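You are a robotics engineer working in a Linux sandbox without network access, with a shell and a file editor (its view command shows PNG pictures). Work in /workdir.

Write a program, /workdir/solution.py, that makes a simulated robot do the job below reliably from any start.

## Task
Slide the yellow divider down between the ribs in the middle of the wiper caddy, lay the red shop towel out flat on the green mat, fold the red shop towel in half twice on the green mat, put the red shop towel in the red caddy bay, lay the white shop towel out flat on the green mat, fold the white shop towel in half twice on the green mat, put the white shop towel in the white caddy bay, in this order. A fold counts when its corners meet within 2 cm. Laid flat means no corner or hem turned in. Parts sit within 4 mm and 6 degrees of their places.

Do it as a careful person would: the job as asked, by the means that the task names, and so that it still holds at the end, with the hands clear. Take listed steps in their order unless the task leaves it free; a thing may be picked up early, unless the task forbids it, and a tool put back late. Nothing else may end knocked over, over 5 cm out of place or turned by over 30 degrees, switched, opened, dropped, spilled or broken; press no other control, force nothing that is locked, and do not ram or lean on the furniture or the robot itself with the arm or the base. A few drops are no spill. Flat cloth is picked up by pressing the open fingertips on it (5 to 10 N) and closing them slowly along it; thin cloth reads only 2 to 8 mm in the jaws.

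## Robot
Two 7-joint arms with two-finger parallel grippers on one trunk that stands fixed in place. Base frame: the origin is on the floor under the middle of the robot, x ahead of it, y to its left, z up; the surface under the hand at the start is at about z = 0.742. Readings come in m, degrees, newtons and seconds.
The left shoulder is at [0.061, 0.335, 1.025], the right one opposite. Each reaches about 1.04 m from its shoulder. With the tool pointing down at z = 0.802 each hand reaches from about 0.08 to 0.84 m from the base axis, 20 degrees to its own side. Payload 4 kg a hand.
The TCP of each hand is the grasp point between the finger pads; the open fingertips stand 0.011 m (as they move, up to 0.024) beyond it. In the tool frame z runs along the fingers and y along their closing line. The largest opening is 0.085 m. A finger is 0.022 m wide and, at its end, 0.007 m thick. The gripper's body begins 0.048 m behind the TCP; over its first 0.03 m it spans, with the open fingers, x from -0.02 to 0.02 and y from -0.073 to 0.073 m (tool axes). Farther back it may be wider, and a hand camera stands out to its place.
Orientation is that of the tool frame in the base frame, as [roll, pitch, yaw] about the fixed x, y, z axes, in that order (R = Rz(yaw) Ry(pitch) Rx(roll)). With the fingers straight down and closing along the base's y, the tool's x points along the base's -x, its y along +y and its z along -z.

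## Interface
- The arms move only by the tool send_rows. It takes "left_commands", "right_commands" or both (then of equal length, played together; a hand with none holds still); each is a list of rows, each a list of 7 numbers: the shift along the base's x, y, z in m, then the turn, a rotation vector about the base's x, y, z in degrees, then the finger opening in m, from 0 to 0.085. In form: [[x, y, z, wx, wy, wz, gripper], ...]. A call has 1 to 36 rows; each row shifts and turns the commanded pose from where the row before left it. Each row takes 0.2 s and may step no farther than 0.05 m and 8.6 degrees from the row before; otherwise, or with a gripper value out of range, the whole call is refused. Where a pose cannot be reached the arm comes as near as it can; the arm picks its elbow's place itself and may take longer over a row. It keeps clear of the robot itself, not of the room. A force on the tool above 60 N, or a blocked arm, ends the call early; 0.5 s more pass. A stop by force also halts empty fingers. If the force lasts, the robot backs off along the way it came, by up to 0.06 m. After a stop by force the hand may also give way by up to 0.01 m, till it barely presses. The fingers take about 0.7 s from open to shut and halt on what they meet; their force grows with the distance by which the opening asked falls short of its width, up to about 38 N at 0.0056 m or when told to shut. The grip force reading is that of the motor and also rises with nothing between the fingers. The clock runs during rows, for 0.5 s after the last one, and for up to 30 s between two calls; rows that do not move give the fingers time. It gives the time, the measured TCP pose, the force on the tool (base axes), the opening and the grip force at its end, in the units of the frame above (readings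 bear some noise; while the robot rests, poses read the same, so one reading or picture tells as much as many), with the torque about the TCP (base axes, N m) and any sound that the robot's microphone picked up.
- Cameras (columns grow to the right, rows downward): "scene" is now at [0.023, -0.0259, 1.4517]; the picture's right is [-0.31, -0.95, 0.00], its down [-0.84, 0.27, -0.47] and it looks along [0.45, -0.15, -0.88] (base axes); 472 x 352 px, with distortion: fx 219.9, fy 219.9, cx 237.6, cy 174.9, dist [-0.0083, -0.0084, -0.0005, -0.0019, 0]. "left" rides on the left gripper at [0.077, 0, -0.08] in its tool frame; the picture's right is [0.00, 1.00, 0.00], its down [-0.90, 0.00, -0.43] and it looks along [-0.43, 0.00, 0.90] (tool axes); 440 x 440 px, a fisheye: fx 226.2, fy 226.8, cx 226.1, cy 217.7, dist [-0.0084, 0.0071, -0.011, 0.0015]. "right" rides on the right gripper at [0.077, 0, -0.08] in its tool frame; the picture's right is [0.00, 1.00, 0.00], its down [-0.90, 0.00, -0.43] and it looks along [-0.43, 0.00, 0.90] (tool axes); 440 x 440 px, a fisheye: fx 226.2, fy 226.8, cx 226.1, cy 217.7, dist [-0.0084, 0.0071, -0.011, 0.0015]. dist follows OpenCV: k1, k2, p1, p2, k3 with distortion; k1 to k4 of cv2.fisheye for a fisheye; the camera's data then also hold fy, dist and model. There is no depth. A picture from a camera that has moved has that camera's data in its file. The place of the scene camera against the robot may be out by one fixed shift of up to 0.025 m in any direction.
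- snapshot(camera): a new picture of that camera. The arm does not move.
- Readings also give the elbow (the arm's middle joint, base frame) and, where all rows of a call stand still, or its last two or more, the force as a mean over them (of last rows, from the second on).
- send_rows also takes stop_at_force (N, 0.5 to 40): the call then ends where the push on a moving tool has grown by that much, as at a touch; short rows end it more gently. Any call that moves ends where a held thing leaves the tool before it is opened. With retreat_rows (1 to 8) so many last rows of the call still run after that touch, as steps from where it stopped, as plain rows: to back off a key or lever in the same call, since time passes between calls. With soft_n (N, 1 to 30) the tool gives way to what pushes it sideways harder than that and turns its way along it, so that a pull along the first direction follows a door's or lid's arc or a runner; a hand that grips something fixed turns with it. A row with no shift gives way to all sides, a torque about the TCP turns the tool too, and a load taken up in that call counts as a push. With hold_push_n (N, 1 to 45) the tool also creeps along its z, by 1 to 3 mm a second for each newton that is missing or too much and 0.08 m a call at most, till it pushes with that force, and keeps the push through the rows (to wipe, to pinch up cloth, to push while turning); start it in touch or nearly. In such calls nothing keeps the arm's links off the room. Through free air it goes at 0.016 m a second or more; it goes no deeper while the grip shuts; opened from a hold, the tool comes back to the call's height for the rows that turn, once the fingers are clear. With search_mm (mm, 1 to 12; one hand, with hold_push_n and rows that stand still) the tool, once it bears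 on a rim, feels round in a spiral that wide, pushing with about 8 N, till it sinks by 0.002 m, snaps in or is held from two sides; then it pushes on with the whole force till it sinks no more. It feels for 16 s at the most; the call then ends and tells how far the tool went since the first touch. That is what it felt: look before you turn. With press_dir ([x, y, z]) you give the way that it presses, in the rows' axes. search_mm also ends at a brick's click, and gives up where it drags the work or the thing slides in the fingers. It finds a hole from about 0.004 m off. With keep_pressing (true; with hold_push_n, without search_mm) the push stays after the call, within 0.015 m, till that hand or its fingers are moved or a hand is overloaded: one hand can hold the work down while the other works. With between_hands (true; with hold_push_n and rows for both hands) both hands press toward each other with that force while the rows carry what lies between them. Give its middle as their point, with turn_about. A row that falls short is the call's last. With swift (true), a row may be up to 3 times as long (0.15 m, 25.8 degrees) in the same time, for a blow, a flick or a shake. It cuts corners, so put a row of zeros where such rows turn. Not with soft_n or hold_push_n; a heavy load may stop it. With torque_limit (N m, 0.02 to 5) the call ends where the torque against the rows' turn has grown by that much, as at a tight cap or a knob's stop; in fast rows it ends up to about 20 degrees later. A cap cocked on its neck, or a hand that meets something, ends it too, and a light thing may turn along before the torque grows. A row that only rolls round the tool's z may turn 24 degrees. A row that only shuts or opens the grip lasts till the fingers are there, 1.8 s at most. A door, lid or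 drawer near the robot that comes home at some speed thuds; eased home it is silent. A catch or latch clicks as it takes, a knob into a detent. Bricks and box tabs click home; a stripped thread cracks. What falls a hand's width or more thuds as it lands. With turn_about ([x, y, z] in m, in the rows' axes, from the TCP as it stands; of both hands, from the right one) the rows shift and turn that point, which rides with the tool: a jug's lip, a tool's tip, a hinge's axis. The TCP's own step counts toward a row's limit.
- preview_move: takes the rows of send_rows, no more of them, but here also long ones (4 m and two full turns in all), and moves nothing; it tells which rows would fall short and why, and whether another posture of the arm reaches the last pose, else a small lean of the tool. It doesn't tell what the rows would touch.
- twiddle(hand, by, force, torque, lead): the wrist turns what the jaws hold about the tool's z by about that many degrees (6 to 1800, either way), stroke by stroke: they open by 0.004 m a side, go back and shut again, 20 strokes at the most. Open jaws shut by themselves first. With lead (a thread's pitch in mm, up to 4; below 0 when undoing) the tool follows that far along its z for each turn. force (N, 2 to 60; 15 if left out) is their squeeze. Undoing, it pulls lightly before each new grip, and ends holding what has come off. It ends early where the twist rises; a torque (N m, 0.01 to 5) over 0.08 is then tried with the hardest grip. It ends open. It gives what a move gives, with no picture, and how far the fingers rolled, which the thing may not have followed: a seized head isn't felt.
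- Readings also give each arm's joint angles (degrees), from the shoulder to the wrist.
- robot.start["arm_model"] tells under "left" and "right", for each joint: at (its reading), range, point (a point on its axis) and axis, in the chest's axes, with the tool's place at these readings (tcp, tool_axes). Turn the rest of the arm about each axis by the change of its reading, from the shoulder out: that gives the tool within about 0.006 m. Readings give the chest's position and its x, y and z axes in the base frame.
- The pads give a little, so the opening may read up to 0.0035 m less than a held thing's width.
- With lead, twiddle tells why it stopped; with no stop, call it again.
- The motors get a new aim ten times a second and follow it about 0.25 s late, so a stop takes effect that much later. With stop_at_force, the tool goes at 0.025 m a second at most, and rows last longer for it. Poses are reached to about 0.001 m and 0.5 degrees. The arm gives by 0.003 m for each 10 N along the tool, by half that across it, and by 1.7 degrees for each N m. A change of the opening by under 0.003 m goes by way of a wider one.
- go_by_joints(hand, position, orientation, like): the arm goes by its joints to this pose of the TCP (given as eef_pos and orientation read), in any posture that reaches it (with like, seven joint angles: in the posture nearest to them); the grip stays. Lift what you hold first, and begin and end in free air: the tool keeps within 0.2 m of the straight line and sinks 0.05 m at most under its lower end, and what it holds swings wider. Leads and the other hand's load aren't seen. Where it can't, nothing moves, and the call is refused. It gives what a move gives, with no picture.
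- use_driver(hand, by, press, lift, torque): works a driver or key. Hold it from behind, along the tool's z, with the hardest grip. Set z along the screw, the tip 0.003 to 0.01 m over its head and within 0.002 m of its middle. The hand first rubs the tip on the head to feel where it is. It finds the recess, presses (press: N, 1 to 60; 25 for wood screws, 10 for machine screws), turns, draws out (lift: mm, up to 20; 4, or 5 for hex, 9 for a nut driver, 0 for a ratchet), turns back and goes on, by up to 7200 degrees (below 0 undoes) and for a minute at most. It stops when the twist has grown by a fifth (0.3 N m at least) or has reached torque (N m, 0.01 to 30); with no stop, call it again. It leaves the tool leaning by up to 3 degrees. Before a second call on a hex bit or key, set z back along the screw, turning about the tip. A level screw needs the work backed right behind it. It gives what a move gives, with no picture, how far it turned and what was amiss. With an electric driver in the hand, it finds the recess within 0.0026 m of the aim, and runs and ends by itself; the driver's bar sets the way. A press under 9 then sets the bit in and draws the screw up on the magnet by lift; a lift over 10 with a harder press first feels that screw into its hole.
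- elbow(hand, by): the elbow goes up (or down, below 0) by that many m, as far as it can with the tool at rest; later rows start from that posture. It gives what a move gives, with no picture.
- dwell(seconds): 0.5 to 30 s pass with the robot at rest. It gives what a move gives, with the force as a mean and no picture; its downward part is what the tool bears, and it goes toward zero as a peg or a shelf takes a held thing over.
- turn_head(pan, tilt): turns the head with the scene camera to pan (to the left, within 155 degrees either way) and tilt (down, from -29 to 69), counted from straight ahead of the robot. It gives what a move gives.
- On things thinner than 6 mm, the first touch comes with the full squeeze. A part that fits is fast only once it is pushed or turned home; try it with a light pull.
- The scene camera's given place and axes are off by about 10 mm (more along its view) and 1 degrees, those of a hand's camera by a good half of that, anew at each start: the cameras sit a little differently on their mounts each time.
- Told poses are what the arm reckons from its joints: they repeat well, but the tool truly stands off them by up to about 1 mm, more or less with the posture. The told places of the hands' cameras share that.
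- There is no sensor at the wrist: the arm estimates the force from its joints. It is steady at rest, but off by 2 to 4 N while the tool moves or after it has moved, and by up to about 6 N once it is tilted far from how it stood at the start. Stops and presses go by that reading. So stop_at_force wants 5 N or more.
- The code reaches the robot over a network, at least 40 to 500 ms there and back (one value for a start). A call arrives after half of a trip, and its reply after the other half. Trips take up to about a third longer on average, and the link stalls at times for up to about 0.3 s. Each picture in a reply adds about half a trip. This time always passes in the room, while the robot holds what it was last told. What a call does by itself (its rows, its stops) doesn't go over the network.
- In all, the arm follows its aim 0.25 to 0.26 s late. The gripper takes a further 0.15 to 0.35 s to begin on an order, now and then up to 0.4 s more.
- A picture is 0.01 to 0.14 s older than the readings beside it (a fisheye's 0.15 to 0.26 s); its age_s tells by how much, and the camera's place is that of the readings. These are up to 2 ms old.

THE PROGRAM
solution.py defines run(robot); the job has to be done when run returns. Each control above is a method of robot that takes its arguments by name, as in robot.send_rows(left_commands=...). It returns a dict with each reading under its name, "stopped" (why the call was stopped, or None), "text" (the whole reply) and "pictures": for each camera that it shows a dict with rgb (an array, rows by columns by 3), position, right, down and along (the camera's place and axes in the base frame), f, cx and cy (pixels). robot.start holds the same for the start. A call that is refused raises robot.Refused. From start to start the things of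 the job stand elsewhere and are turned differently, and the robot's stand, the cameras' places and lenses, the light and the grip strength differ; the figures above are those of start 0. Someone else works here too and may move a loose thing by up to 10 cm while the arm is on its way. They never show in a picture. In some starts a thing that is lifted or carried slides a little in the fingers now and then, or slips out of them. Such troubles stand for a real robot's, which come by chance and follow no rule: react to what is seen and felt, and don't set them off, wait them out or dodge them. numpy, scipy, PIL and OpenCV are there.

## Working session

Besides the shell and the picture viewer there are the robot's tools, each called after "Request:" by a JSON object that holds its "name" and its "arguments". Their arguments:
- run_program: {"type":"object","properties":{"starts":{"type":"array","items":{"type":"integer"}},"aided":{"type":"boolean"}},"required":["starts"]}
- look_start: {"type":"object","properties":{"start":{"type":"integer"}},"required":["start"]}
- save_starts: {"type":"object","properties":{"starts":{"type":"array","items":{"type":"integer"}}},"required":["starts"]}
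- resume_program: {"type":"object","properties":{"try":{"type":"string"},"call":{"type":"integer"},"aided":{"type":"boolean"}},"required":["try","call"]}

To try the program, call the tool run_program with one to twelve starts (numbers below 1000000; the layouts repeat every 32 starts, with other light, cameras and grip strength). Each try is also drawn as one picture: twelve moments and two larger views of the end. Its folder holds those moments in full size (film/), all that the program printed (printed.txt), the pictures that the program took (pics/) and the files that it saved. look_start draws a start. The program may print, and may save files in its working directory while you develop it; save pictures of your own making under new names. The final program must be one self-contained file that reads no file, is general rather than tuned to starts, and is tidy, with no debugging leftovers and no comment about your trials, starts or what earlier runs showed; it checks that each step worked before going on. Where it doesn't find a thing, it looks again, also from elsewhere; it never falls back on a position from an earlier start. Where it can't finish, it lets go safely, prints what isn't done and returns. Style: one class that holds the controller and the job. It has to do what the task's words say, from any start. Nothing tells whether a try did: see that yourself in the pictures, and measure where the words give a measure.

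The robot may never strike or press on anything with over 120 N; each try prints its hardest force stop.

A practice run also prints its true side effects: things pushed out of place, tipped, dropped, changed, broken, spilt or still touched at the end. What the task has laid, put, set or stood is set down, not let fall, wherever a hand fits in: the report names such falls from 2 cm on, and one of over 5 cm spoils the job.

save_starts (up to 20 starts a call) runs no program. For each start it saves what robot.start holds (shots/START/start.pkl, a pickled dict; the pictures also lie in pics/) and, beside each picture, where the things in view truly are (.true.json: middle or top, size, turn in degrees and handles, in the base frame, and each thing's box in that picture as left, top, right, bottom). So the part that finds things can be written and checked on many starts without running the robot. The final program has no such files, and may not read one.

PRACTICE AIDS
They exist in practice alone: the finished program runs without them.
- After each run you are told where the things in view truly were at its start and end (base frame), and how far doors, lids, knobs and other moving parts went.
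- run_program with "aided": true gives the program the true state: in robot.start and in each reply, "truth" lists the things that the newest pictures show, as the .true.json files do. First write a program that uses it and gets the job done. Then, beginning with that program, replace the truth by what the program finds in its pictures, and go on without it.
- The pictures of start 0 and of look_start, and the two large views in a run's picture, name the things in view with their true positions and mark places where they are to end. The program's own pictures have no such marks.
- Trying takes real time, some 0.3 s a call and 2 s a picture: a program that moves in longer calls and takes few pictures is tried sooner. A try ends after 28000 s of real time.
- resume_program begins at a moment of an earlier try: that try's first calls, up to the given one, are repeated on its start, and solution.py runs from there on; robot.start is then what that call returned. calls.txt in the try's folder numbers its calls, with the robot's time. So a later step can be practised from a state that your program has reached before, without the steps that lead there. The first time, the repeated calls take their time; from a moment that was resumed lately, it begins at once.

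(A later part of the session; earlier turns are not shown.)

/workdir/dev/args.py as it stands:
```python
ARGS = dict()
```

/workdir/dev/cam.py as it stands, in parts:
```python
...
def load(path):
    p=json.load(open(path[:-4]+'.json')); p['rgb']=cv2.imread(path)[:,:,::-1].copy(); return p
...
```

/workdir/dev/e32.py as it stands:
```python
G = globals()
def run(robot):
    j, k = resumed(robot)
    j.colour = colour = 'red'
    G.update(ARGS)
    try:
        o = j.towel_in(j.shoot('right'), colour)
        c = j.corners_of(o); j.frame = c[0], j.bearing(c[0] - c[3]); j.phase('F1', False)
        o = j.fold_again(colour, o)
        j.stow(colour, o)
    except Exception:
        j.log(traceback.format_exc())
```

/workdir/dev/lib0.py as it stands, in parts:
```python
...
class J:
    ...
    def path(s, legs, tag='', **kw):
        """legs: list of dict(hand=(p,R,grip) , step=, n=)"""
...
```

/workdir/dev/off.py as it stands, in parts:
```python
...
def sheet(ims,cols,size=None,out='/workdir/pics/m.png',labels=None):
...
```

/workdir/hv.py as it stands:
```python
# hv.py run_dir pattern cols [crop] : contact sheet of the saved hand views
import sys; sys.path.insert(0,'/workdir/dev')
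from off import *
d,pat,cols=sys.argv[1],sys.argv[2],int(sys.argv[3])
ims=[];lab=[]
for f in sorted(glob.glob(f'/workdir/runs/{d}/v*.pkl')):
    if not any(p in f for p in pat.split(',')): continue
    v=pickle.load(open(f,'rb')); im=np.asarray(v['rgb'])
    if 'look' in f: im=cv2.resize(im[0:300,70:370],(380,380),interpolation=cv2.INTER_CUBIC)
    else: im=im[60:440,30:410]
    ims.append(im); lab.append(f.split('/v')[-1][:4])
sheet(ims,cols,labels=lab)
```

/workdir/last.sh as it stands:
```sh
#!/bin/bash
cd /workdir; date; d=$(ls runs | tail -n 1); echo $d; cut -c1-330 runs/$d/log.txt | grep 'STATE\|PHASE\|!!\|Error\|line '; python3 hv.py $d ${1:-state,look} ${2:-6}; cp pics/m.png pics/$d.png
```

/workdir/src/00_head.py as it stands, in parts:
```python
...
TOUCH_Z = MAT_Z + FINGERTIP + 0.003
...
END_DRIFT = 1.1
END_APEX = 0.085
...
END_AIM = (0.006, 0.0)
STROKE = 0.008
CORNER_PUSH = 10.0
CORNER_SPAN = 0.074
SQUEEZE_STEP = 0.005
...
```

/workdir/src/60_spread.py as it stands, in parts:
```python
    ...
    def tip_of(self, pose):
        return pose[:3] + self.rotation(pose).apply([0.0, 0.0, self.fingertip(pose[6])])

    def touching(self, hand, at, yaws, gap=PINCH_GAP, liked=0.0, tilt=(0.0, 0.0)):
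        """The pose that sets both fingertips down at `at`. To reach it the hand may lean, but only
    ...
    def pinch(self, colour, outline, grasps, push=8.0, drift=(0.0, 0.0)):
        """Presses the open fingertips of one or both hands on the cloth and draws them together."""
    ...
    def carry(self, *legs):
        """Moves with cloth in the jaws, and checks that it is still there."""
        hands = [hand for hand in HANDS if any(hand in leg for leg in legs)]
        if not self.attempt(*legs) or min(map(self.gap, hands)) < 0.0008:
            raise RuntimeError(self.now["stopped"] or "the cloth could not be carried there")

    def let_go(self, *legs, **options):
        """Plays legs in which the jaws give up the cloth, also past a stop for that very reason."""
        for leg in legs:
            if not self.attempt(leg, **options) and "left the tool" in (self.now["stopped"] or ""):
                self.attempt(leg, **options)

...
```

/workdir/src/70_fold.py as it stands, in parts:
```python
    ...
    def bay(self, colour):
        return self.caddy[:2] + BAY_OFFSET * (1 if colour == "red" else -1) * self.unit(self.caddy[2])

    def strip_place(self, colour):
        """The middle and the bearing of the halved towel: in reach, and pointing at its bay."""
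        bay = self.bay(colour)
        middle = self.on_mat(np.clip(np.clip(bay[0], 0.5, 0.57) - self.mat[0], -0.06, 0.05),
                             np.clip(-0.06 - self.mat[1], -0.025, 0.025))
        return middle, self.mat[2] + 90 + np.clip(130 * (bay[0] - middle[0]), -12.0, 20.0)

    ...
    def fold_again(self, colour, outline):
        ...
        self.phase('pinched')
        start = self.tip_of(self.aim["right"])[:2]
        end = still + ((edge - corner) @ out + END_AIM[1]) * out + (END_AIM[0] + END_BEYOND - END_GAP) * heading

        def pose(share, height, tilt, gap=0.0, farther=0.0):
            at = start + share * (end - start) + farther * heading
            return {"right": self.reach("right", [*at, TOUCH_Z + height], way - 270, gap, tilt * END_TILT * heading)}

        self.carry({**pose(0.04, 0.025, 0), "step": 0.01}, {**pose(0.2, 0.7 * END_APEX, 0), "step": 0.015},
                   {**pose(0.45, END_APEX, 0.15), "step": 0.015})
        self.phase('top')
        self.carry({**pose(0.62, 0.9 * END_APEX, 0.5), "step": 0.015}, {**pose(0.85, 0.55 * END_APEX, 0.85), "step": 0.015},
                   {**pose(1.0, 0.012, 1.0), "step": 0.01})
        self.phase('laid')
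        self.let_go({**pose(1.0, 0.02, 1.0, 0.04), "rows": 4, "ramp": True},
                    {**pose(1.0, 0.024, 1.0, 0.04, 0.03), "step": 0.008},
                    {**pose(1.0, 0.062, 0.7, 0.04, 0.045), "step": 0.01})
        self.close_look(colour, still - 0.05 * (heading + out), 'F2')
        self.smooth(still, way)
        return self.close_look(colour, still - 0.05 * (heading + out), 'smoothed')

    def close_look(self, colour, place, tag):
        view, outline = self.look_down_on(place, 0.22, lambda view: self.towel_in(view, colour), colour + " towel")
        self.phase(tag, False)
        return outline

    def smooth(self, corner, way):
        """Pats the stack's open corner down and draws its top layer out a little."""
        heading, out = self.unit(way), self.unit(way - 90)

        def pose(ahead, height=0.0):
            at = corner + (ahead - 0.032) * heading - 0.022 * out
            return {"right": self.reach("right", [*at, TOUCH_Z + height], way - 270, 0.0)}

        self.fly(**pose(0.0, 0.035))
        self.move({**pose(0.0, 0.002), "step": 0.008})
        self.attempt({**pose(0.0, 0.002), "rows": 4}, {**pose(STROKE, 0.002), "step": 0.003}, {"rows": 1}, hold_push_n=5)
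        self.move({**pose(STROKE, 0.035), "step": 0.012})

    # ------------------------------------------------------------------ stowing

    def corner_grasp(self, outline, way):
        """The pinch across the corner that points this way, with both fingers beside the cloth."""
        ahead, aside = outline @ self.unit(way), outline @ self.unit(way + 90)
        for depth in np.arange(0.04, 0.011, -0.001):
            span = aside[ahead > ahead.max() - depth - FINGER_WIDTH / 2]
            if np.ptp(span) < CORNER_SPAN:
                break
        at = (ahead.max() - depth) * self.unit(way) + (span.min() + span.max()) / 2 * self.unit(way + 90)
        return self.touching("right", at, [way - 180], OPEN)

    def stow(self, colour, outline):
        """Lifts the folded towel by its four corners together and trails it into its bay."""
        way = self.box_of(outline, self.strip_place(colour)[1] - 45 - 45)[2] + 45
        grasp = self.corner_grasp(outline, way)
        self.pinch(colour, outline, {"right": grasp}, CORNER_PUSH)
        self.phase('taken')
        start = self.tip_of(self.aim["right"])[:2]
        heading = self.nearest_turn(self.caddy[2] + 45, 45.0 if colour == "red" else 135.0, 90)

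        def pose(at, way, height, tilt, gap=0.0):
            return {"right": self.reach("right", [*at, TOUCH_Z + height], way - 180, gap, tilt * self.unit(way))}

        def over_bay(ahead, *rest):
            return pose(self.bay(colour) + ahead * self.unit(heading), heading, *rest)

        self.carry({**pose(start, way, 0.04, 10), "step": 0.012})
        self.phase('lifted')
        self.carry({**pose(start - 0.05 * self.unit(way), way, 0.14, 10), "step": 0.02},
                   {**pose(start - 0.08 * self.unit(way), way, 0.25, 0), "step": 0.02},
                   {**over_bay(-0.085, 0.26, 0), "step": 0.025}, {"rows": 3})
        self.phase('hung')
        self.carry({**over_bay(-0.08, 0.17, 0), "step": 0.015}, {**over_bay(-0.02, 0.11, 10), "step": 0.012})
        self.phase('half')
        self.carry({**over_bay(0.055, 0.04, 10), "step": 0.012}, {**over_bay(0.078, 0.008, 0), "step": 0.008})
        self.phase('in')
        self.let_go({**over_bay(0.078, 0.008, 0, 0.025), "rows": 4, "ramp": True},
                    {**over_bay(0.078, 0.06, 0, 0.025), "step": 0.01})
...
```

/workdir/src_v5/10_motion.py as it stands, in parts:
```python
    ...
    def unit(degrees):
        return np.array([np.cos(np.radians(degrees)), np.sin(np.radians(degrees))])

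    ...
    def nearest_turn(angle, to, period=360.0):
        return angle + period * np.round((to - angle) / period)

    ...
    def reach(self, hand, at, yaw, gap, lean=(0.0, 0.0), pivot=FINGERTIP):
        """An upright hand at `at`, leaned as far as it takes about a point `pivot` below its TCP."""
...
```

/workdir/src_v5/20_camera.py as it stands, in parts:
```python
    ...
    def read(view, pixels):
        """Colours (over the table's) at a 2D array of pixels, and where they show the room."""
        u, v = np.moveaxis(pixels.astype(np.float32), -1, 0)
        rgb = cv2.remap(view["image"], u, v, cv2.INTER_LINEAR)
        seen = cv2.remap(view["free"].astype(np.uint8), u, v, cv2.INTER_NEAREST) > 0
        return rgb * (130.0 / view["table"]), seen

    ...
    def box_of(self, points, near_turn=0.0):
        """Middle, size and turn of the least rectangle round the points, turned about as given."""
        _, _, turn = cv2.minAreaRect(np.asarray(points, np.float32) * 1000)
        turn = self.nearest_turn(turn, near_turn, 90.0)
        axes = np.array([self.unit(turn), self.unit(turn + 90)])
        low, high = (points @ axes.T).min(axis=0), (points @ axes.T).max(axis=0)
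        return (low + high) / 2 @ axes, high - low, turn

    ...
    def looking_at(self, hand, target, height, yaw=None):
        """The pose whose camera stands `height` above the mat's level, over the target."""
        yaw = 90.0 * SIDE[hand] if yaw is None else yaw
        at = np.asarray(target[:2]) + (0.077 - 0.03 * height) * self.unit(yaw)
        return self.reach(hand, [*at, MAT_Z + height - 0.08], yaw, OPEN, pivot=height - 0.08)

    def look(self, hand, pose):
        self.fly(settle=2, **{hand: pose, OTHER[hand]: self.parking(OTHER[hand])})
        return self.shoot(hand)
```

View /workdir/pics/m.png

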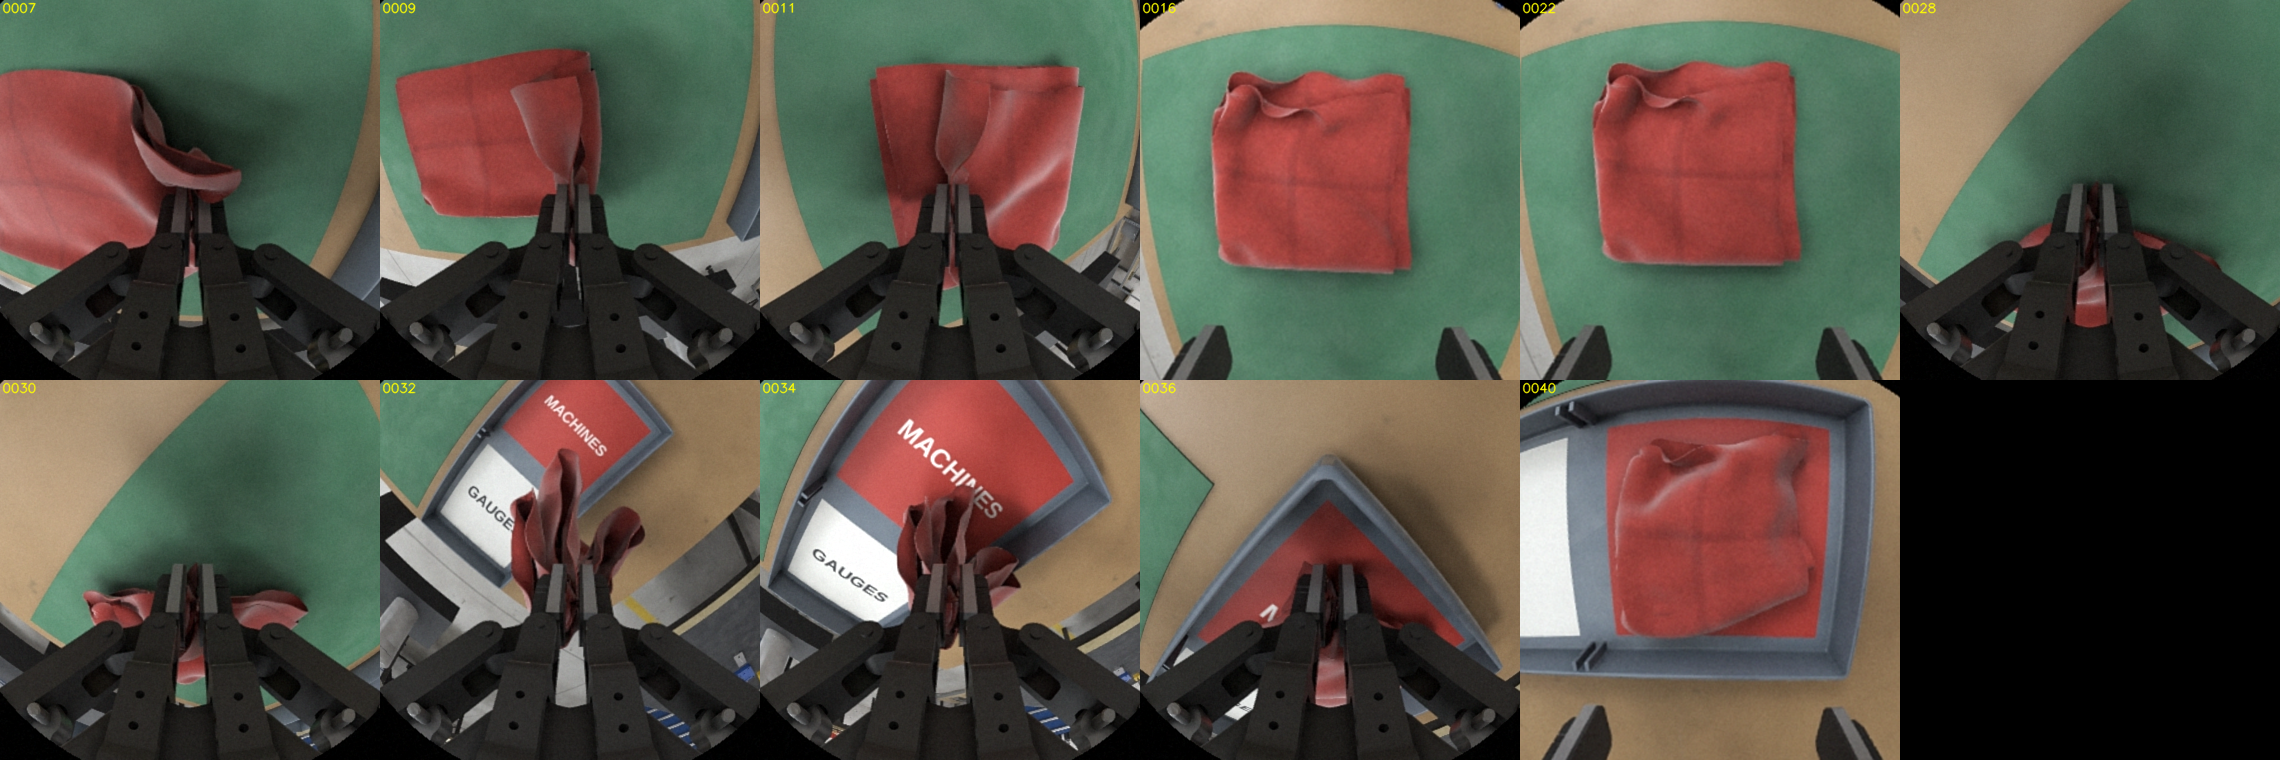

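```bash
cd /workdir; python3 - <<'EOF'
import sys; sys.path.insert(0,'/workdir/dev')
from off import *
ims=[]
for f,box in (('v0016',(90,40,290,240)),('v0028',(140,200,310,400)),('v0036',(140,200,310,400)),('v0040',(120,20,350,250))):
    v=pickle.load(open(glob.glob(f'runs/050_start2/{f}*')[0],'rb')); im=np.asarray(v['rgb']).astype(float)
    ims.append(cv2.resize(im[box[1]:box[3],box[0]:box[2]]*1.5,(560,560),interpolation=cv2.INTER_CUBIC))
sheet(ims,4)
EOF
ls runs/050_start2/film
```

```text
00_288s.png
01_288s.png
02_306s.png
03_306s.png
04_322s.png
05_322s.png
06_340s.png
07_340s.png
08_359s.png
09_359s.png
10_361s.png
11_361s.png
```

View /workdir/pics/m.png

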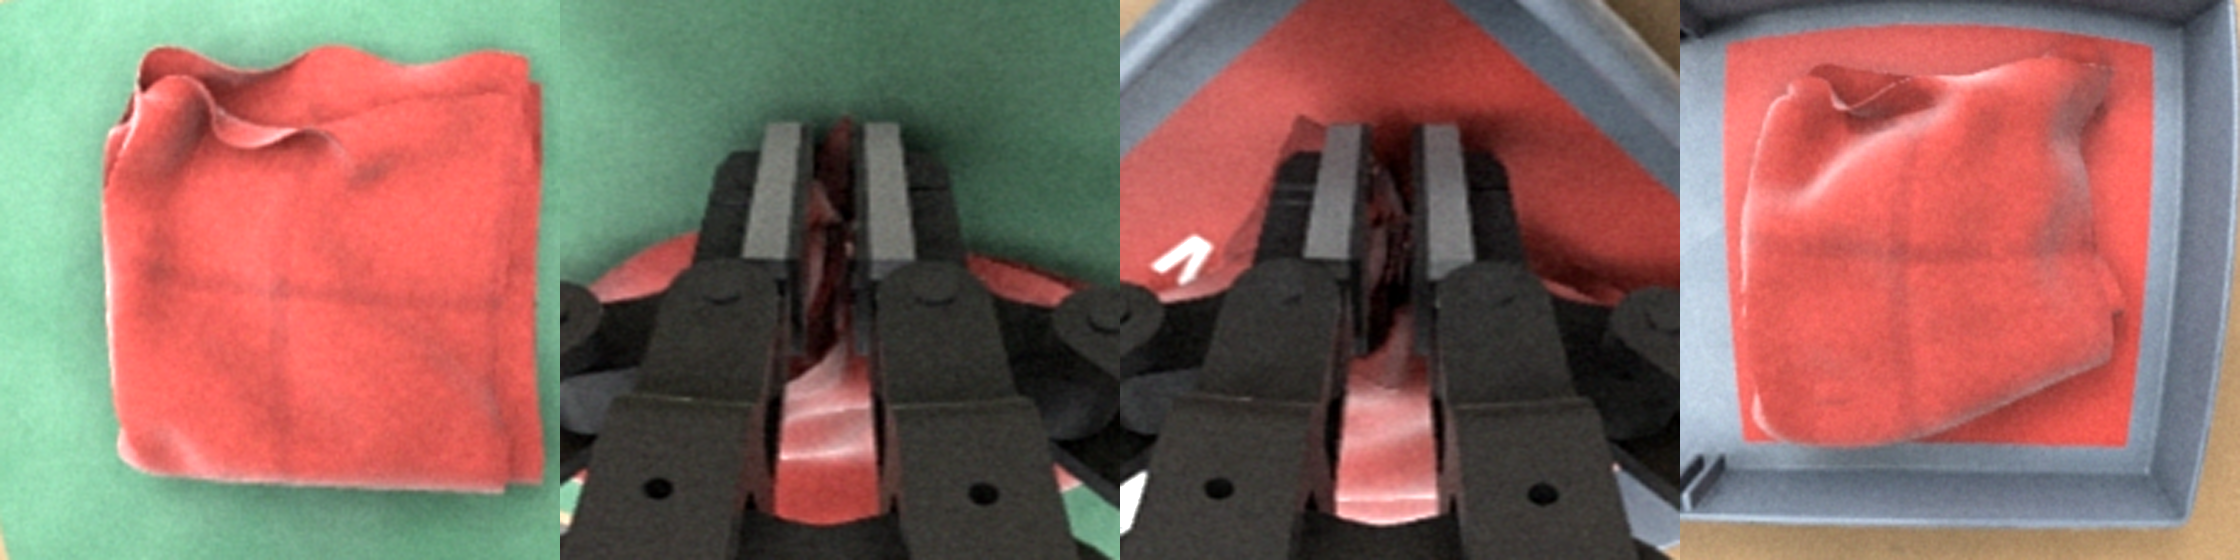

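View /workdir/runs/050_start2/film.png

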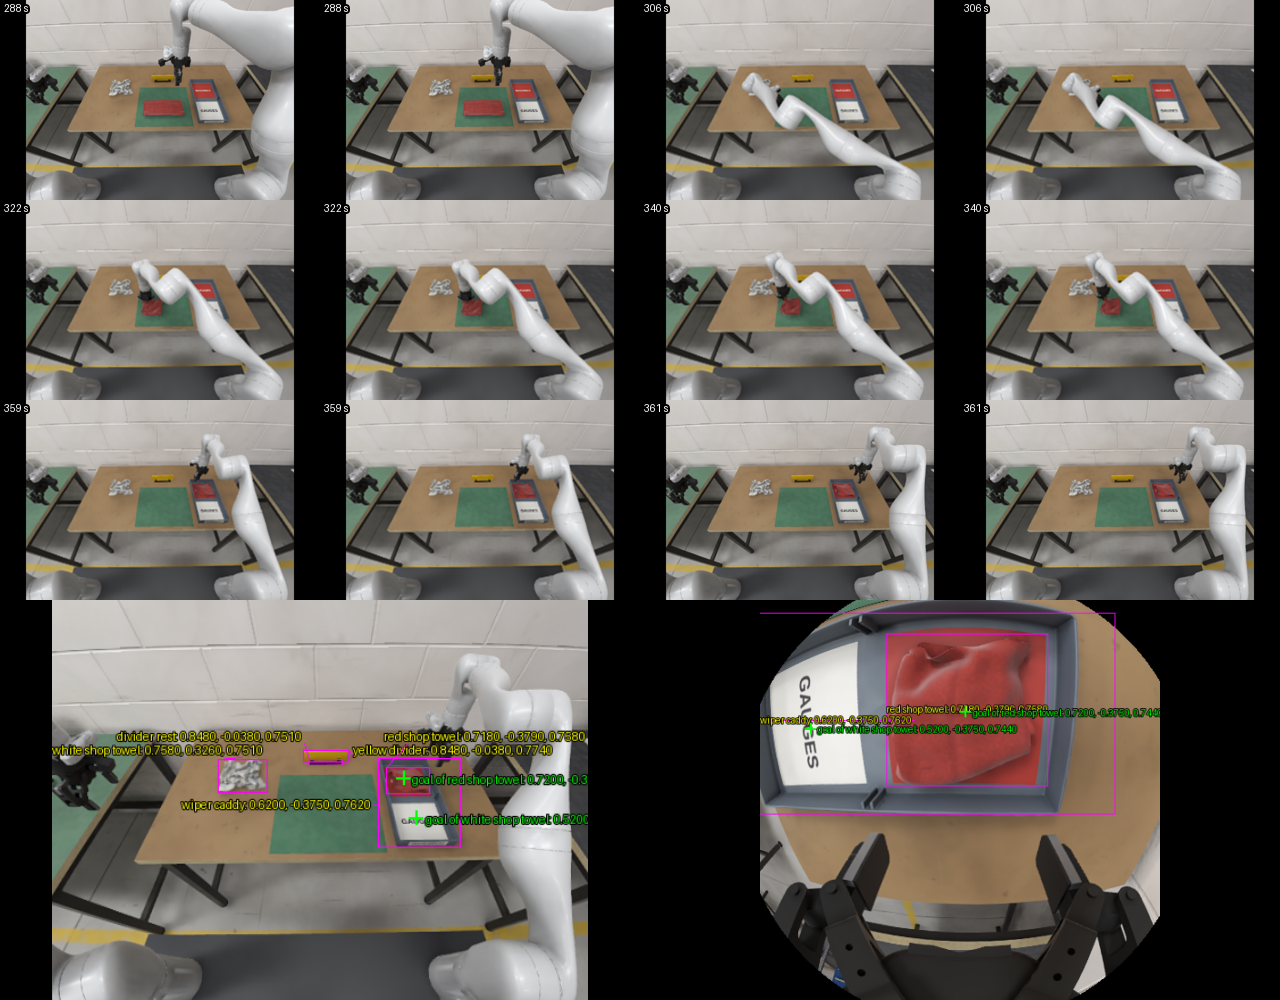

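```bash
cd /workdir; python3 - <<'EOF'
p='src/00_head.py'; s=open(p).read()
s=s.replace("STROKE = 0.008\nCORNER_PUSH = 10.0\nCORNER_SPAN = 0.074","CORNER_PUSH = 11.0\nCORNER_GAP = 0.05\nCORNER_LEAN = 2.5\nCORNER_TILT = 30.0")
open(p,'w').write(s)
p='src/70_fold.py'; s=open(p).read()
s=s.replace("""        self.close_look(colour, still - 0.05 * (heading + out), 'F2')
        self.smooth(still, way)
        return self.close_look(colour, still - 0.05 * (heading + out), 'smoothed')
""","""        return self.close_look(colour, still - 0.05 * (heading + out), 'F2')
""")
s=s[:s.index("    def smooth(self")]+'''    # ------------------------------------------------------------------ stowing

    def stow(self, colour, outline):
        """Lifts the folded towel by its four corners together and trails it into its bay."""
        way = self.box_of(outline, self.strip_place(colour)[1] - 90)[2] + 45
        outward = self.unit(way)
        ahead = outline @ outward
        tip = outline[ahead > ahead.max() - 0.012].mean(axis=0)
        tip += (ahead.max() - tip @ outward) * outward
        grasp = self.touching("right", tip + (0.004 - CORNER_GAP / 2) * outward, [way - 270], CORNER_GAP,
                              tilt=CORNER_LEAN * outward)
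        self.pinch(colour, outline, {"right": grasp}, CORNER_PUSH, -END_DRIFT * (CORNER_GAP / 2 - 0.003) * outward)
        self.phase('taken')
        start = self.tip_of(self.aim["right"])[:2]
        heading = self.nearest_turn(self.caddy[2] + 45, 45.0 if colour == "red" else 135.0, 90)

        def pose(at, way, height, tilt, gap=0.0):
            return {"right": self.reach("right", [*at, TOUCH_Z + height], way - 270, gap, tilt * self.unit(way))}

        def over_bay(ahead, *rest):
            return pose(self.bay(colour) + ahead * self.unit(heading), heading, *rest)

        self.carry({**pose(start - 0.01 * outward, way, 0.04, 5), "step": 0.012})
        self.phase('lifted')
        self.carry({**pose(start - 0.05 * outward, way, 0.14, 5), "step": 0.02},
                   {**pose(start - 0.08 * outward, way, 0.24, 0), "step": 0.02},
                   {**over_bay(-0.09, 0.25, 0), "step": 0.025}, {"rows": 3})
        self.phase('hung')
        self.carry({**over_bay(-0.085, 0.15, 10), "step": 0.015}, {**over_bay(-0.025, 0.09, CORNER_TILT), "step": 0.012})
        self.phase('half')
        self.carry({**over_bay(0.035, 0.035, CORNER_TILT), "step": 0.012}, {**over_bay(0.055, 0.012, CORNER_TILT), "step": 0.008})
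        self.phase('in')
        self.let_go({**over_bay(0.055, 0.016, CORNER_TILT, 0.03), "rows": 4, "ramp": True},
                    {**over_bay(0.075, 0.03, CORNER_TILT, 0.03), "step": 0.008},
                    {**over_bay(0.095, 0.07, CORNER_TILT, 0.03), "step": 0.01})
        self.look("right", self.looking_at("right", self.bay(colour), 0.22))
        self.phase('stowed', False)
'''
s=s.replace('''        self.carry({**pose(0.04, 0.025, 0), "step": 0.01}, {**pose(0.2, 0.7 * END_APEX, 0), "step": 0.015},
                   {**pose(0.45, END_APEX, 0.15), "step": 0.015})
        self.phase('top')
        self.carry({**pose(0.62''','''        self.carry({**pose(0.04, 0.025, 0), "step": 0.01}, {**pose(0.2, 0.7 * END_APEX, 0), "step": 0.015}, {"rows": 1})
        self.phase('top')
        self.carry({**pose(0.45, END_APEX, 0.15), "step": 0.015}, {**pose(0.62''')
open(p,'w').write(s)
EOF
./mk.sh dev/state.py dev/phase.py dev/ph2.py dev/e32.py dev/args.py
```

```text
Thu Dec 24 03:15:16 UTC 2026
```

Request:
{"name": "resume_program", "arguments": {"try": "042_start2", "call": 113, "aided": true}}

```text
start 2: the program ran to its end; ended at 352 s after 35 calls; force stops 0; side effects: none; picture: runs/051_start2/film.png
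truly, at the start (base frame, m): yellow divider middle [0.848, -0.038, 0.774], turned -89.0 degrees; red shop towel middle [0.525, 0.362, 0.754], its own corners [[0.45, 0.425, 0.747], [0.475, 0.34, 0.766], [0.622, 0.301, 0.741], [0.58, 0.447, 0.741]], 27% lying open; green mat top [0.583, -0.04, 0.742], turned -90.0 degrees; red caddy bay top [0.72, -0.375, 0.744], turned -90.0 degrees; white shop towel middle [0.758, 0.326, 0.751], its own corners [[0.697, 0.214, 0.742], [0.844, 0.247, 0.741], [0.828, 0.402, 0.74], [0.708, 0.394, 0.759]], 33% lying open; white caddy bay top [0.52, -0.375, 0.744], turned -90.0 degrees; wiper caddy middle [0.62, -0.375, 0.762], turned -90.0 degrees
truly, at the end (base frame, m): yellow divider middle [0.848, -0.038, 0.774], turned -89.0 degrees; red shop towel middle [0.702, -0.41, 0.757], its own corners [[0.766, -0.373, 0.745], [0.79, -0.339, 0.745], [0.76, -0.323, 0.758], [0.73, -0.365, 0.753]], 27% lying open; green mat top [0.583, -0.04, 0.742], turned -90.0 degrees; red caddy bay top [0.72, -0.375, 0.744], turned -90.0 degrees; white shop towel middle [0.758, 0.326, 0.751], its own corners [[0.701, 0.207, 0.741], [0.844, 0.247, 0.741], [0.828, 0.402, 0.74], [0.707, 0.394, 0.76]], 34% lying open; white caddy bay top [0.52, -0.375, 0.744], turned -90.0 degrees; wiper caddy middle [0.62, -0.375, 0.762], turned -90.0 degrees; divider rest middle [0.848, -0.038, 0.751], turned -89.0 degrees
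```

```bash
cd /workdir; ./last.sh phase,look 5
```

```text
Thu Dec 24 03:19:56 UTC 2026
051_start2
   PHASE F1 max 4 head [   5.    4. -294. -293.] out [-3.  1. -0.  1.] z [1. 1. 1. 1.] top 0.758 open 0.51 gap 84.8
   PHASE pinched max 273 head [   3.   -0. -266. -267.] out [ -4.   1. -11. -16.] z [ 1.  1. 22. 39.] top 0.781 open 0.44 gap 2.0
   PHASE top max 260 head [   3.   -0. -250. -244.] out [ -4.   1. -39. -24.] z [ 1.  1. 51. 78.] top 0.828 open 0.4 gap 2.0
   PHASE laid max 88 head [  3.  -1. -62. -14.] out [ -4.  -0. -40. -14.] z [ 1.  1. 49. 49.] top 0.791 open 0.25 gap 2.0
   PHASE F2 max 42 head [  3.  -1. -11.  25.] out [ -4.   1.   6. -12.] z [ 1.  1. 16.  3.] top 0.786 open 0.27 gap 85.1
   PHASE taken max 36 head [  1. -23. -16. -10.] out [ -5. -20. -12. -38.] z [ 1.  1.  9. 11.] top 0.782 open 0.25 gap 1.6
   PHASE lifted max 60 head [  0. -15. -29. -19.] out [  0.  -8. -10. -39.] z [ 1. 12. 33. 43.] top 0.787 open 0.26 gap 1.6
   PHASE hung max 278 head [  0.  12. -58. -52.] out [   0.  -37.  -86. -112.] z [  5.  15. 252. 254.] top 1.002 open 0.15 gap 1.6
   PHASE half max 116 head [ 0. 10. -8. -0.] out [  0. -37. -38. -64.] z [  3.  13.  93. 100.] top 0.849 open 0.22 gap 1.6
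   PHASE in max 57 head [ 0.  6. 29. 44.] out [  0. -36.  16. -14.] z [ 3. 10. 14. 21.] top 0.796 open 0.26 gap 1.6
   PHASE stowed max 66 head [ 0.  8. 34. 50.] out [  0. -36.  24.  -6.] z [ 3. 11.  3. 16.] top 0.796 open 0.27 gap 85.1
```

View /workdir/pics/m.png

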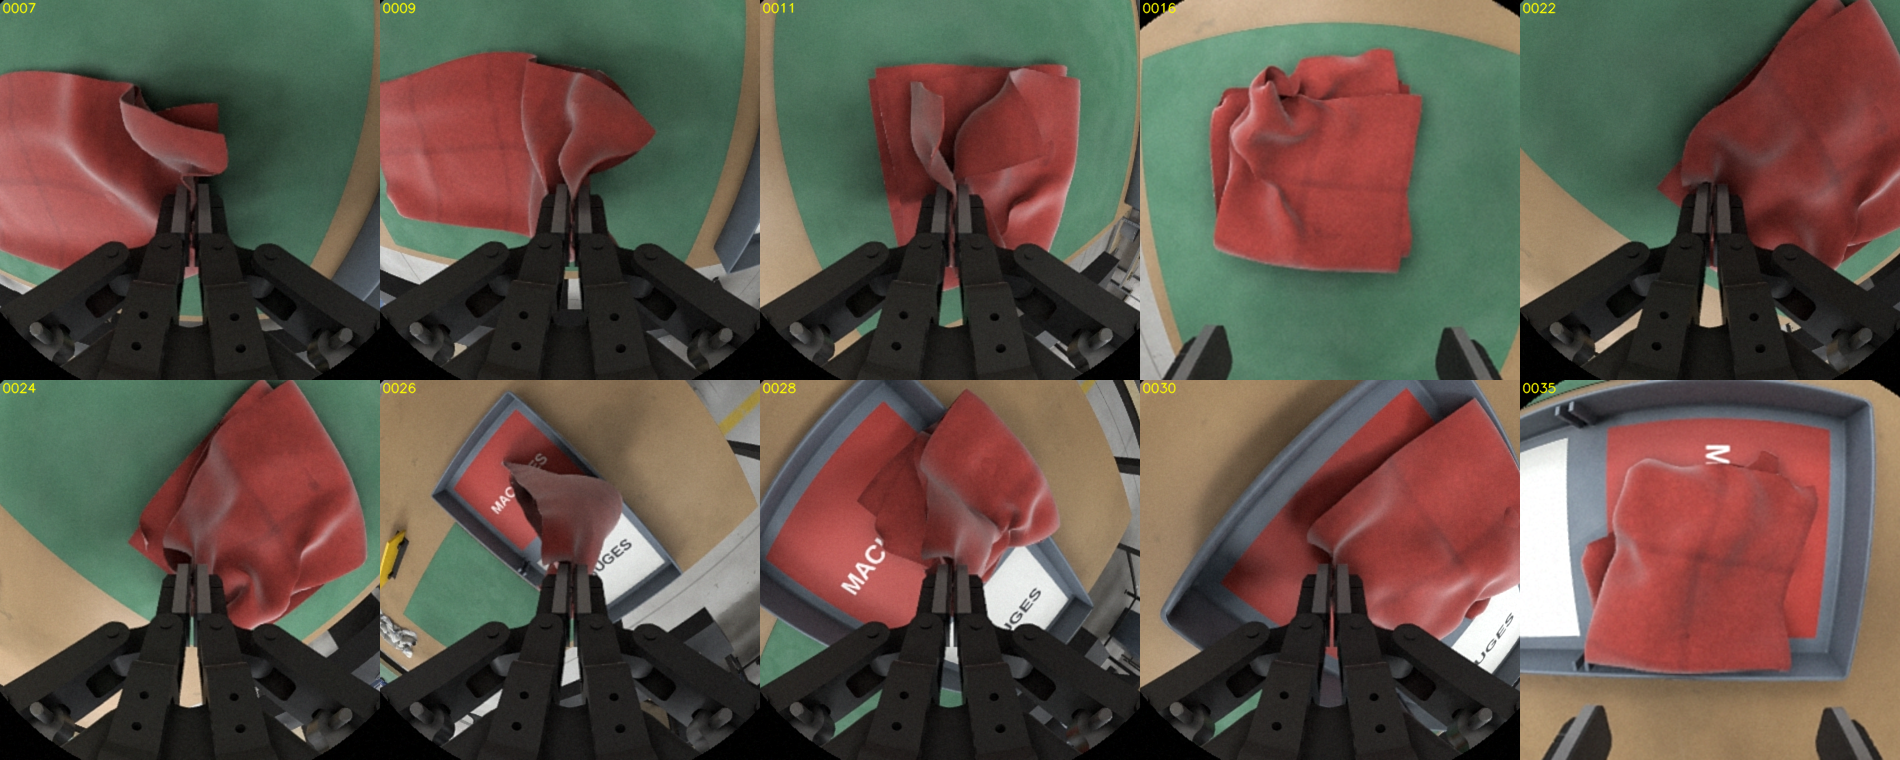

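```bash
cd /workdir; cat dev/reach.py; for f in e24 e25 e26 e27; do echo "== $f"; cat dev/$f.py; done | cut -c1-260
```

```text
import json,pickle
import numpy as np
for s in range(32):
    T={}
    for c in ['scene','left','right']:
        for t in json.load(open(f'shots/{s}/pics/000_{c}.true.json'))['things']: T[t['name']]=t
    d=T['yellow divider']; c=np.array(d['centre']); a=np.radians(d['yaw']); u=np.array([np.cos(a),np.sin(a),0]); n=np.array([-u[1],u[0],0])
    out=[]
    for h,S in (('R',[0.06,-0.33,1.025]),('L',[0.06,0.33,1.025])):
        for offmax,tmax in ((0.0,0),(0.05,45),(0.08,60)):
            best=None
            for m in np.arange(0,40,1.):
                for off in np.linspace(-offmax,offmax,5):
                    for t in np.linspace(-tmax,tmax,13):
                        z=np.cos(np.radians(m))*(np.sin(np.radians(t))*u-np.cos(np.radians(t))*np.array([0,0,1]))+np.sin(np.radians(m))*n
                        p=c+off*u; p[2]=0.805
                        if np.linalg.norm(p-0.31*z-S)<0.728 and (best is None): best=(m,off,t)
                if best: break
            out.append(f'{h} {best[0]:.0f}/{best[1]:.2f}/{best[2]:.0f}' if best else f'{h} -')
    print(s,d['centre'],d['yaw'],' | '.join(out))
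== e24

def run(robot):
    j, k = resumed(robot)
    j.colour = colour = 'red'
    try:
        o = j.towel_in(j.shoot('right'), colour)
        c = j.corners_of(o); sides = j.sides_of(c)
        middles = ((c + np.roll(c, -1, axis=0)) / 2)[int(sides[1::2].sum() > sides[::2].sum())::2]
        ends = sorted(middles, key=lambda point: -point[1])
        ends[0] = ends[0] + 0.002 * j.unit(147)
        along = j.bearing(ends[0] - ends[1]); mid = np.mean(ends, axis=0)
        def state(tag):
            j.shoot('left'); j.shoot('right')
            a = np.array(j.T(colour + ' shop towel')['own_corners'])[:, :2] - mid
            u, v = 1000 * a @ j.unit(along + 90), 1000 * a @ j.unit(along)
            tips = [1000 * (j.tip_of(j.measured(h))[:2] - mid) for h in HANDS]
            j.log('  STATE', tag, 'long', u.round(), 'across', v.round(), 'tips', [(round(t @ j.unit(along + 90), 1), round(t @ j.unit(along), 1)) for t in tips], 'rot', [j.measured(h)[3:6].round(1) for h in HANDS], 'gaps %.1f %.1f' % (1000 * j.gap('left'), 10
        gap, push = 0.056, 11.0
        grasps = {}
        for hand, end, ins in zip(HANDS, ends, (0.013, 0.018)):
            at = end + (j.depth_in(o, end) - ins) * SIDE[hand] * j.unit(along)
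            grasps[hand] = j.touching(hand, at, [along - 90 + 270 * SIDE[hand]], gap)
        j.fly(**{h: j.altered(p, by=[0, 0, 0.02]) for h, p in grasps.items()})
        j.move({**grasps, 'step': 0.007})
        j.attempt({**grasps, 'rows': 4}, hold_push_n=push); state('down')
        for g in (0.04, 0.025, 0.012, 0.0):
            j.attempt({**j.raised(HANDS, 0.0, g), 'rows': 3, 'ramp': True}, {'rows': 1}, hold_push_n=push); state(f'gap {g}')
    except Exception:
        j.log(traceback.format_exc())
== e25

def classic(j, colour, o, gap=0.045, beyond=0.006, push=12.0, insets=(0.016, 0.02), tilt=35.0, short=0.04, apex=0.085, lean0=3.0, open_to=0.03, drift=True, stretch=0.002, end_h=0.012):
    c = j.corners_of(o)
    c = min((np.roll(c, -k, axis=0) for k in range(4)), key=lambda c: (c[2] + c[3] - c[0] - c[1]) @ -j.unit(147))
    # c[0], c[1]: moving end; c[2], c[3]: still end
    if (c[0] - c[1]) @ j.unit(57) < 0: c = c[[1, 0, 3, 2]]
    move = {'left': c[0], 'right': c[1]}; still = {'left': c[3], 'right': c[2]}
    along = j.bearing(c[0] - c[1]); heading = j.unit(along + 90)
    along2 = j.bearing(c[3] - c[2]); heading2 = j.unit(along2 + 90)
    j.log('STATE along', along, along2, j.sides_of(c))
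    def state(tag):
        j.shoot('left')
        a = np.array(j.T(colour + ' shop towel')['own_corners'])
        u, v = 1000 * (a[:, :2] - c[3]) @ heading2, 1000 * (a[:, :2] - c[3]) @ j.unit(along2)
        l = j.tip_of(j.measured('left'))
        d = max(np.linalg.norm(p - q) for p, q in itertools.combinations(a, 2))
        j.log('  STATE', tag, 'head', u.round(), 'out', v.round(), 'z', (1000 * a[:, 2] - 742).round(), 'max %.0f' % (1000 * d), 'tip', np.round([1000 * (l[:2] - c[3]) @ heading2, 1000 * (l[:2] - c[3]) @ j.unit(along2), 1000 * l[2] - 742]), 'gaps %.1f %.1f' % 
    grasps, starts, ends = {}, {}, {}
    for hand, inset in zip(HANDS, insets):
        edge = move[hand] - SIDE[hand] * inset * j.unit(along)
        edge = edge - j.depth_in(o, edge) * heading if abs(j.depth_in(o, edge)) < 0.006 else edge
        at = edge + (gap / 2 - beyond) * heading
        grasps[hand] = j.touching(hand, at, [along - 90 + 270 * SIDE[hand]], gap, tilt=-lean0 * heading)
        ends[hand] = still[hand] - SIDE[hand] * (inset - stretch) * j.unit(along2) - short * heading2
    j.pinch(colour, o, grasps, push, (gap / 2 - 0.003) * heading * drift)
    starts = {h: j.tip_of(j.aim[h])[:2] for h in HANDS}
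    state('pinched')
    def poses(s, height, lean, opening=0.0, more=0.0):
        a = along + s * (along2 - along)
        return {h: j.reach(h, [*(starts[h] + s * (ends[h] - starts[h]) + more * heading2), TOUCH_Z + height], a - 90 + 270 * SIDE[h], opening, lean * j.unit(a + 90)) for h in HANDS}
    j.carry({**poses(0.04, 0.025, 0), 'step': 0.01}, {**poses(0.2, 0.7 * apex, 0), 'step': 0.015}, {**poses(0.45, apex, 5), 'step': 0.015})
    state('top')
    j.carry({**poses(0.62, 0.9 * apex, 0.5 * tilt), 'step': 0.015}, {**poses(0.85, 0.55 * apex, 0.85 * tilt), 'step': 0.015}, {**poses(1.0, end_h, tilt), 'step': 0.01})
    state('laid')
    j.let_go({**poses(1.0, end_h + 0.006, tilt, open_to), 'rows': 4, 'ramp': True})
    state('opened')
    j.let_go({**poses(1.0, end_h + 0.012, tilt, open_to, 0.03), 'step': 0.008})
    state('drawn')
    j.let_go({**poses(1.0, end_h + 0.05, tilt, open_to, 0.06), 'step': 0.01})
    state('out')

def run(robot):
    j, k = resumed(robot)
    j.colour = colour = 'red'
    j.log('STATE', ARGS)
    try:
        o = j.towel_in(j.shoot('right'), colour)
        classic(j, colour, o, **ARGS)
        j.fly(**{h: j.altered(j.aim[h], z=MAT_Z + 0.15) for h in HANDS}); j.shoot('right'); corners_log(j, colour, 'F2')
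    except Exception:
        j.log(traceback.format_exc())
== e26

def classic(j, colour, o, gap=0.045, beyond=0.006, push=12.0, aside=0.0, tilt=35.0, short=0.04, apex=0.085, lean0=3.0, open_to=0.04, drift=True, end_h=0.012, hand='right', turn=-90):
    c = j.corners_of(o)
    c = min((np.roll(c, -k, axis=0) for k in range(4)), key=lambda c: (c[2] + c[3] - c[0] - c[1]) @ -j.unit(147))
    if (c[0] - c[1]) @ j.unit(57) < 0: c = c[[1, 0, 3, 2]]
    along = j.bearing(c[0] - c[1]); heading = j.unit(along + 90)
    along2 = j.bearing(c[3] - c[2]); heading2 = j.unit(along2 + 90)
    j.log('STATE along', along, along2, j.sides_of(c))
    def state(tag):
        j.shoot(hand)
        a = np.array(j.T(colour + ' shop towel')['own_corners'])
        u, v = 1000 * (a[:, :2] - c[3]) @ heading2, 1000 * (a[:, :2] - c[3]) @ j.unit(along2)
        l = j.tip_of(j.measured(hand))
        d = max(np.linalg.norm(p - q) for p, q in itertools.combinations(a, 2))
        j.log('  STATE', tag, 'head', u.round(), 'out', v.round(), 'z', (1000 * a[:, 2] - 742).round(), 'max %.0f' % (1000 * d), 'tip', np.round([1000 * (l[:2] - c[3]) @ heading2, 1000 * (l[:2] - c[3]) @ j.unit(along2), 1000 * l[2] - 742]), 'gaps %.1f' % (1000
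    edge = (c[0] + c[1]) / 2 + aside * j.unit(along)
    edge = edge - j.depth_in(o, edge) * heading if abs(j.depth_in(o, edge)) < 0.006 else edge
    at = edge + (gap / 2 - beyond) * heading
    grasp = j.touching(hand, at, [along - 90 + turn], gap, tilt=-lean0 * heading)
    end = (c[2] + c[3]) / 2 + aside * j.unit(along2) - short * heading2
    j.pinch(colour, o, {hand: grasp}, push, (gap / 2 - 0.003) * heading * drift)
    start = j.tip_of(j.aim[hand])[:2]
    state('pinched')
    def poses(s, height, lean, opening=0.0, more=0.0):
        a = along + s * (along2 - along)
        return {hand: j.reach(hand, [*(start + s * (end - start) + more * heading2), TOUCH_Z + height], a - 90 + turn, opening, lean * j.unit(a + 90))}
    j.carry({**poses(0.04, 0.025, 0), 'step': 0.01}, {**poses(0.2, 0.7 * apex, 0), 'step': 0.015}, {**poses(0.45, apex, 5), 'step': 0.015})
    state('top')
    j.carry({**poses(0.62, 0.9 * apex, 0.5 * tilt), 'step': 0.015}, {**poses(0.85, 0.55 * apex, 0.85 * tilt), 'step': 0.015}, {**poses(1.0, end_h, tilt), 'step': 0.01})
    state('laid')
    j.let_go({**poses(1.0, end_h + 0.008, tilt, open_to), 'rows': 4, 'ramp': True})
    state('opened')
    j.let_go({**poses(1.0, end_h + 0.012, tilt, open_to, 0.03), 'step': 0.008})
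    state('drawn')
    j.let_go({**poses(1.0, end_h + 0.05, tilt - 10, open_to, 0.05), 'step': 0.01})
    state('out')

def run(robot):
    j, k = resumed(robot)
    j.colour = colour = 'red'
    j.log('STATE', ARGS)
    try:
        o = j.towel_in(j.shoot('right'), colour)
        classic(j, colour, o, **ARGS)
        j.look('right', j.looking_at('right', j.on_mat(-0.05, 0.03), 0.25)); corners_log(j, colour, 'F2')
    except Exception:
        j.log(traceback.format_exc())
== e27

def run(robot):
    j, k = resumed(robot)
    j.colour = colour = 'red'
    global PHASES
    PHASES = None
    try:
        o = j.towel_in(j.shoot('right'), colour)
        far_left, near_left, near_right, far_right = j.corners_of(o)
        ends = (far_left + near_left) / 2, (far_right + near_right) / 2
        spacing = j.lift_by_line(colour, o, ends, (0.014, 0.014), 90, PINCH_GAP, FOLD_PUSH)
        place = j.on_mat(-0.04, 0.0)
        j.lay_folded(place, j.mat[2] + 90, 90, spacing + 0.007, PINCH_GAP)
        o = j.locate_towel(colour, place); corners_log(j, colour, 'F1')
        j.log('STATE', j.corners_of(o).round(4).tolist())
        j.robot.dwell(seconds=0.5)
    except Exception:
        j.log(traceback.format_exc())
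```

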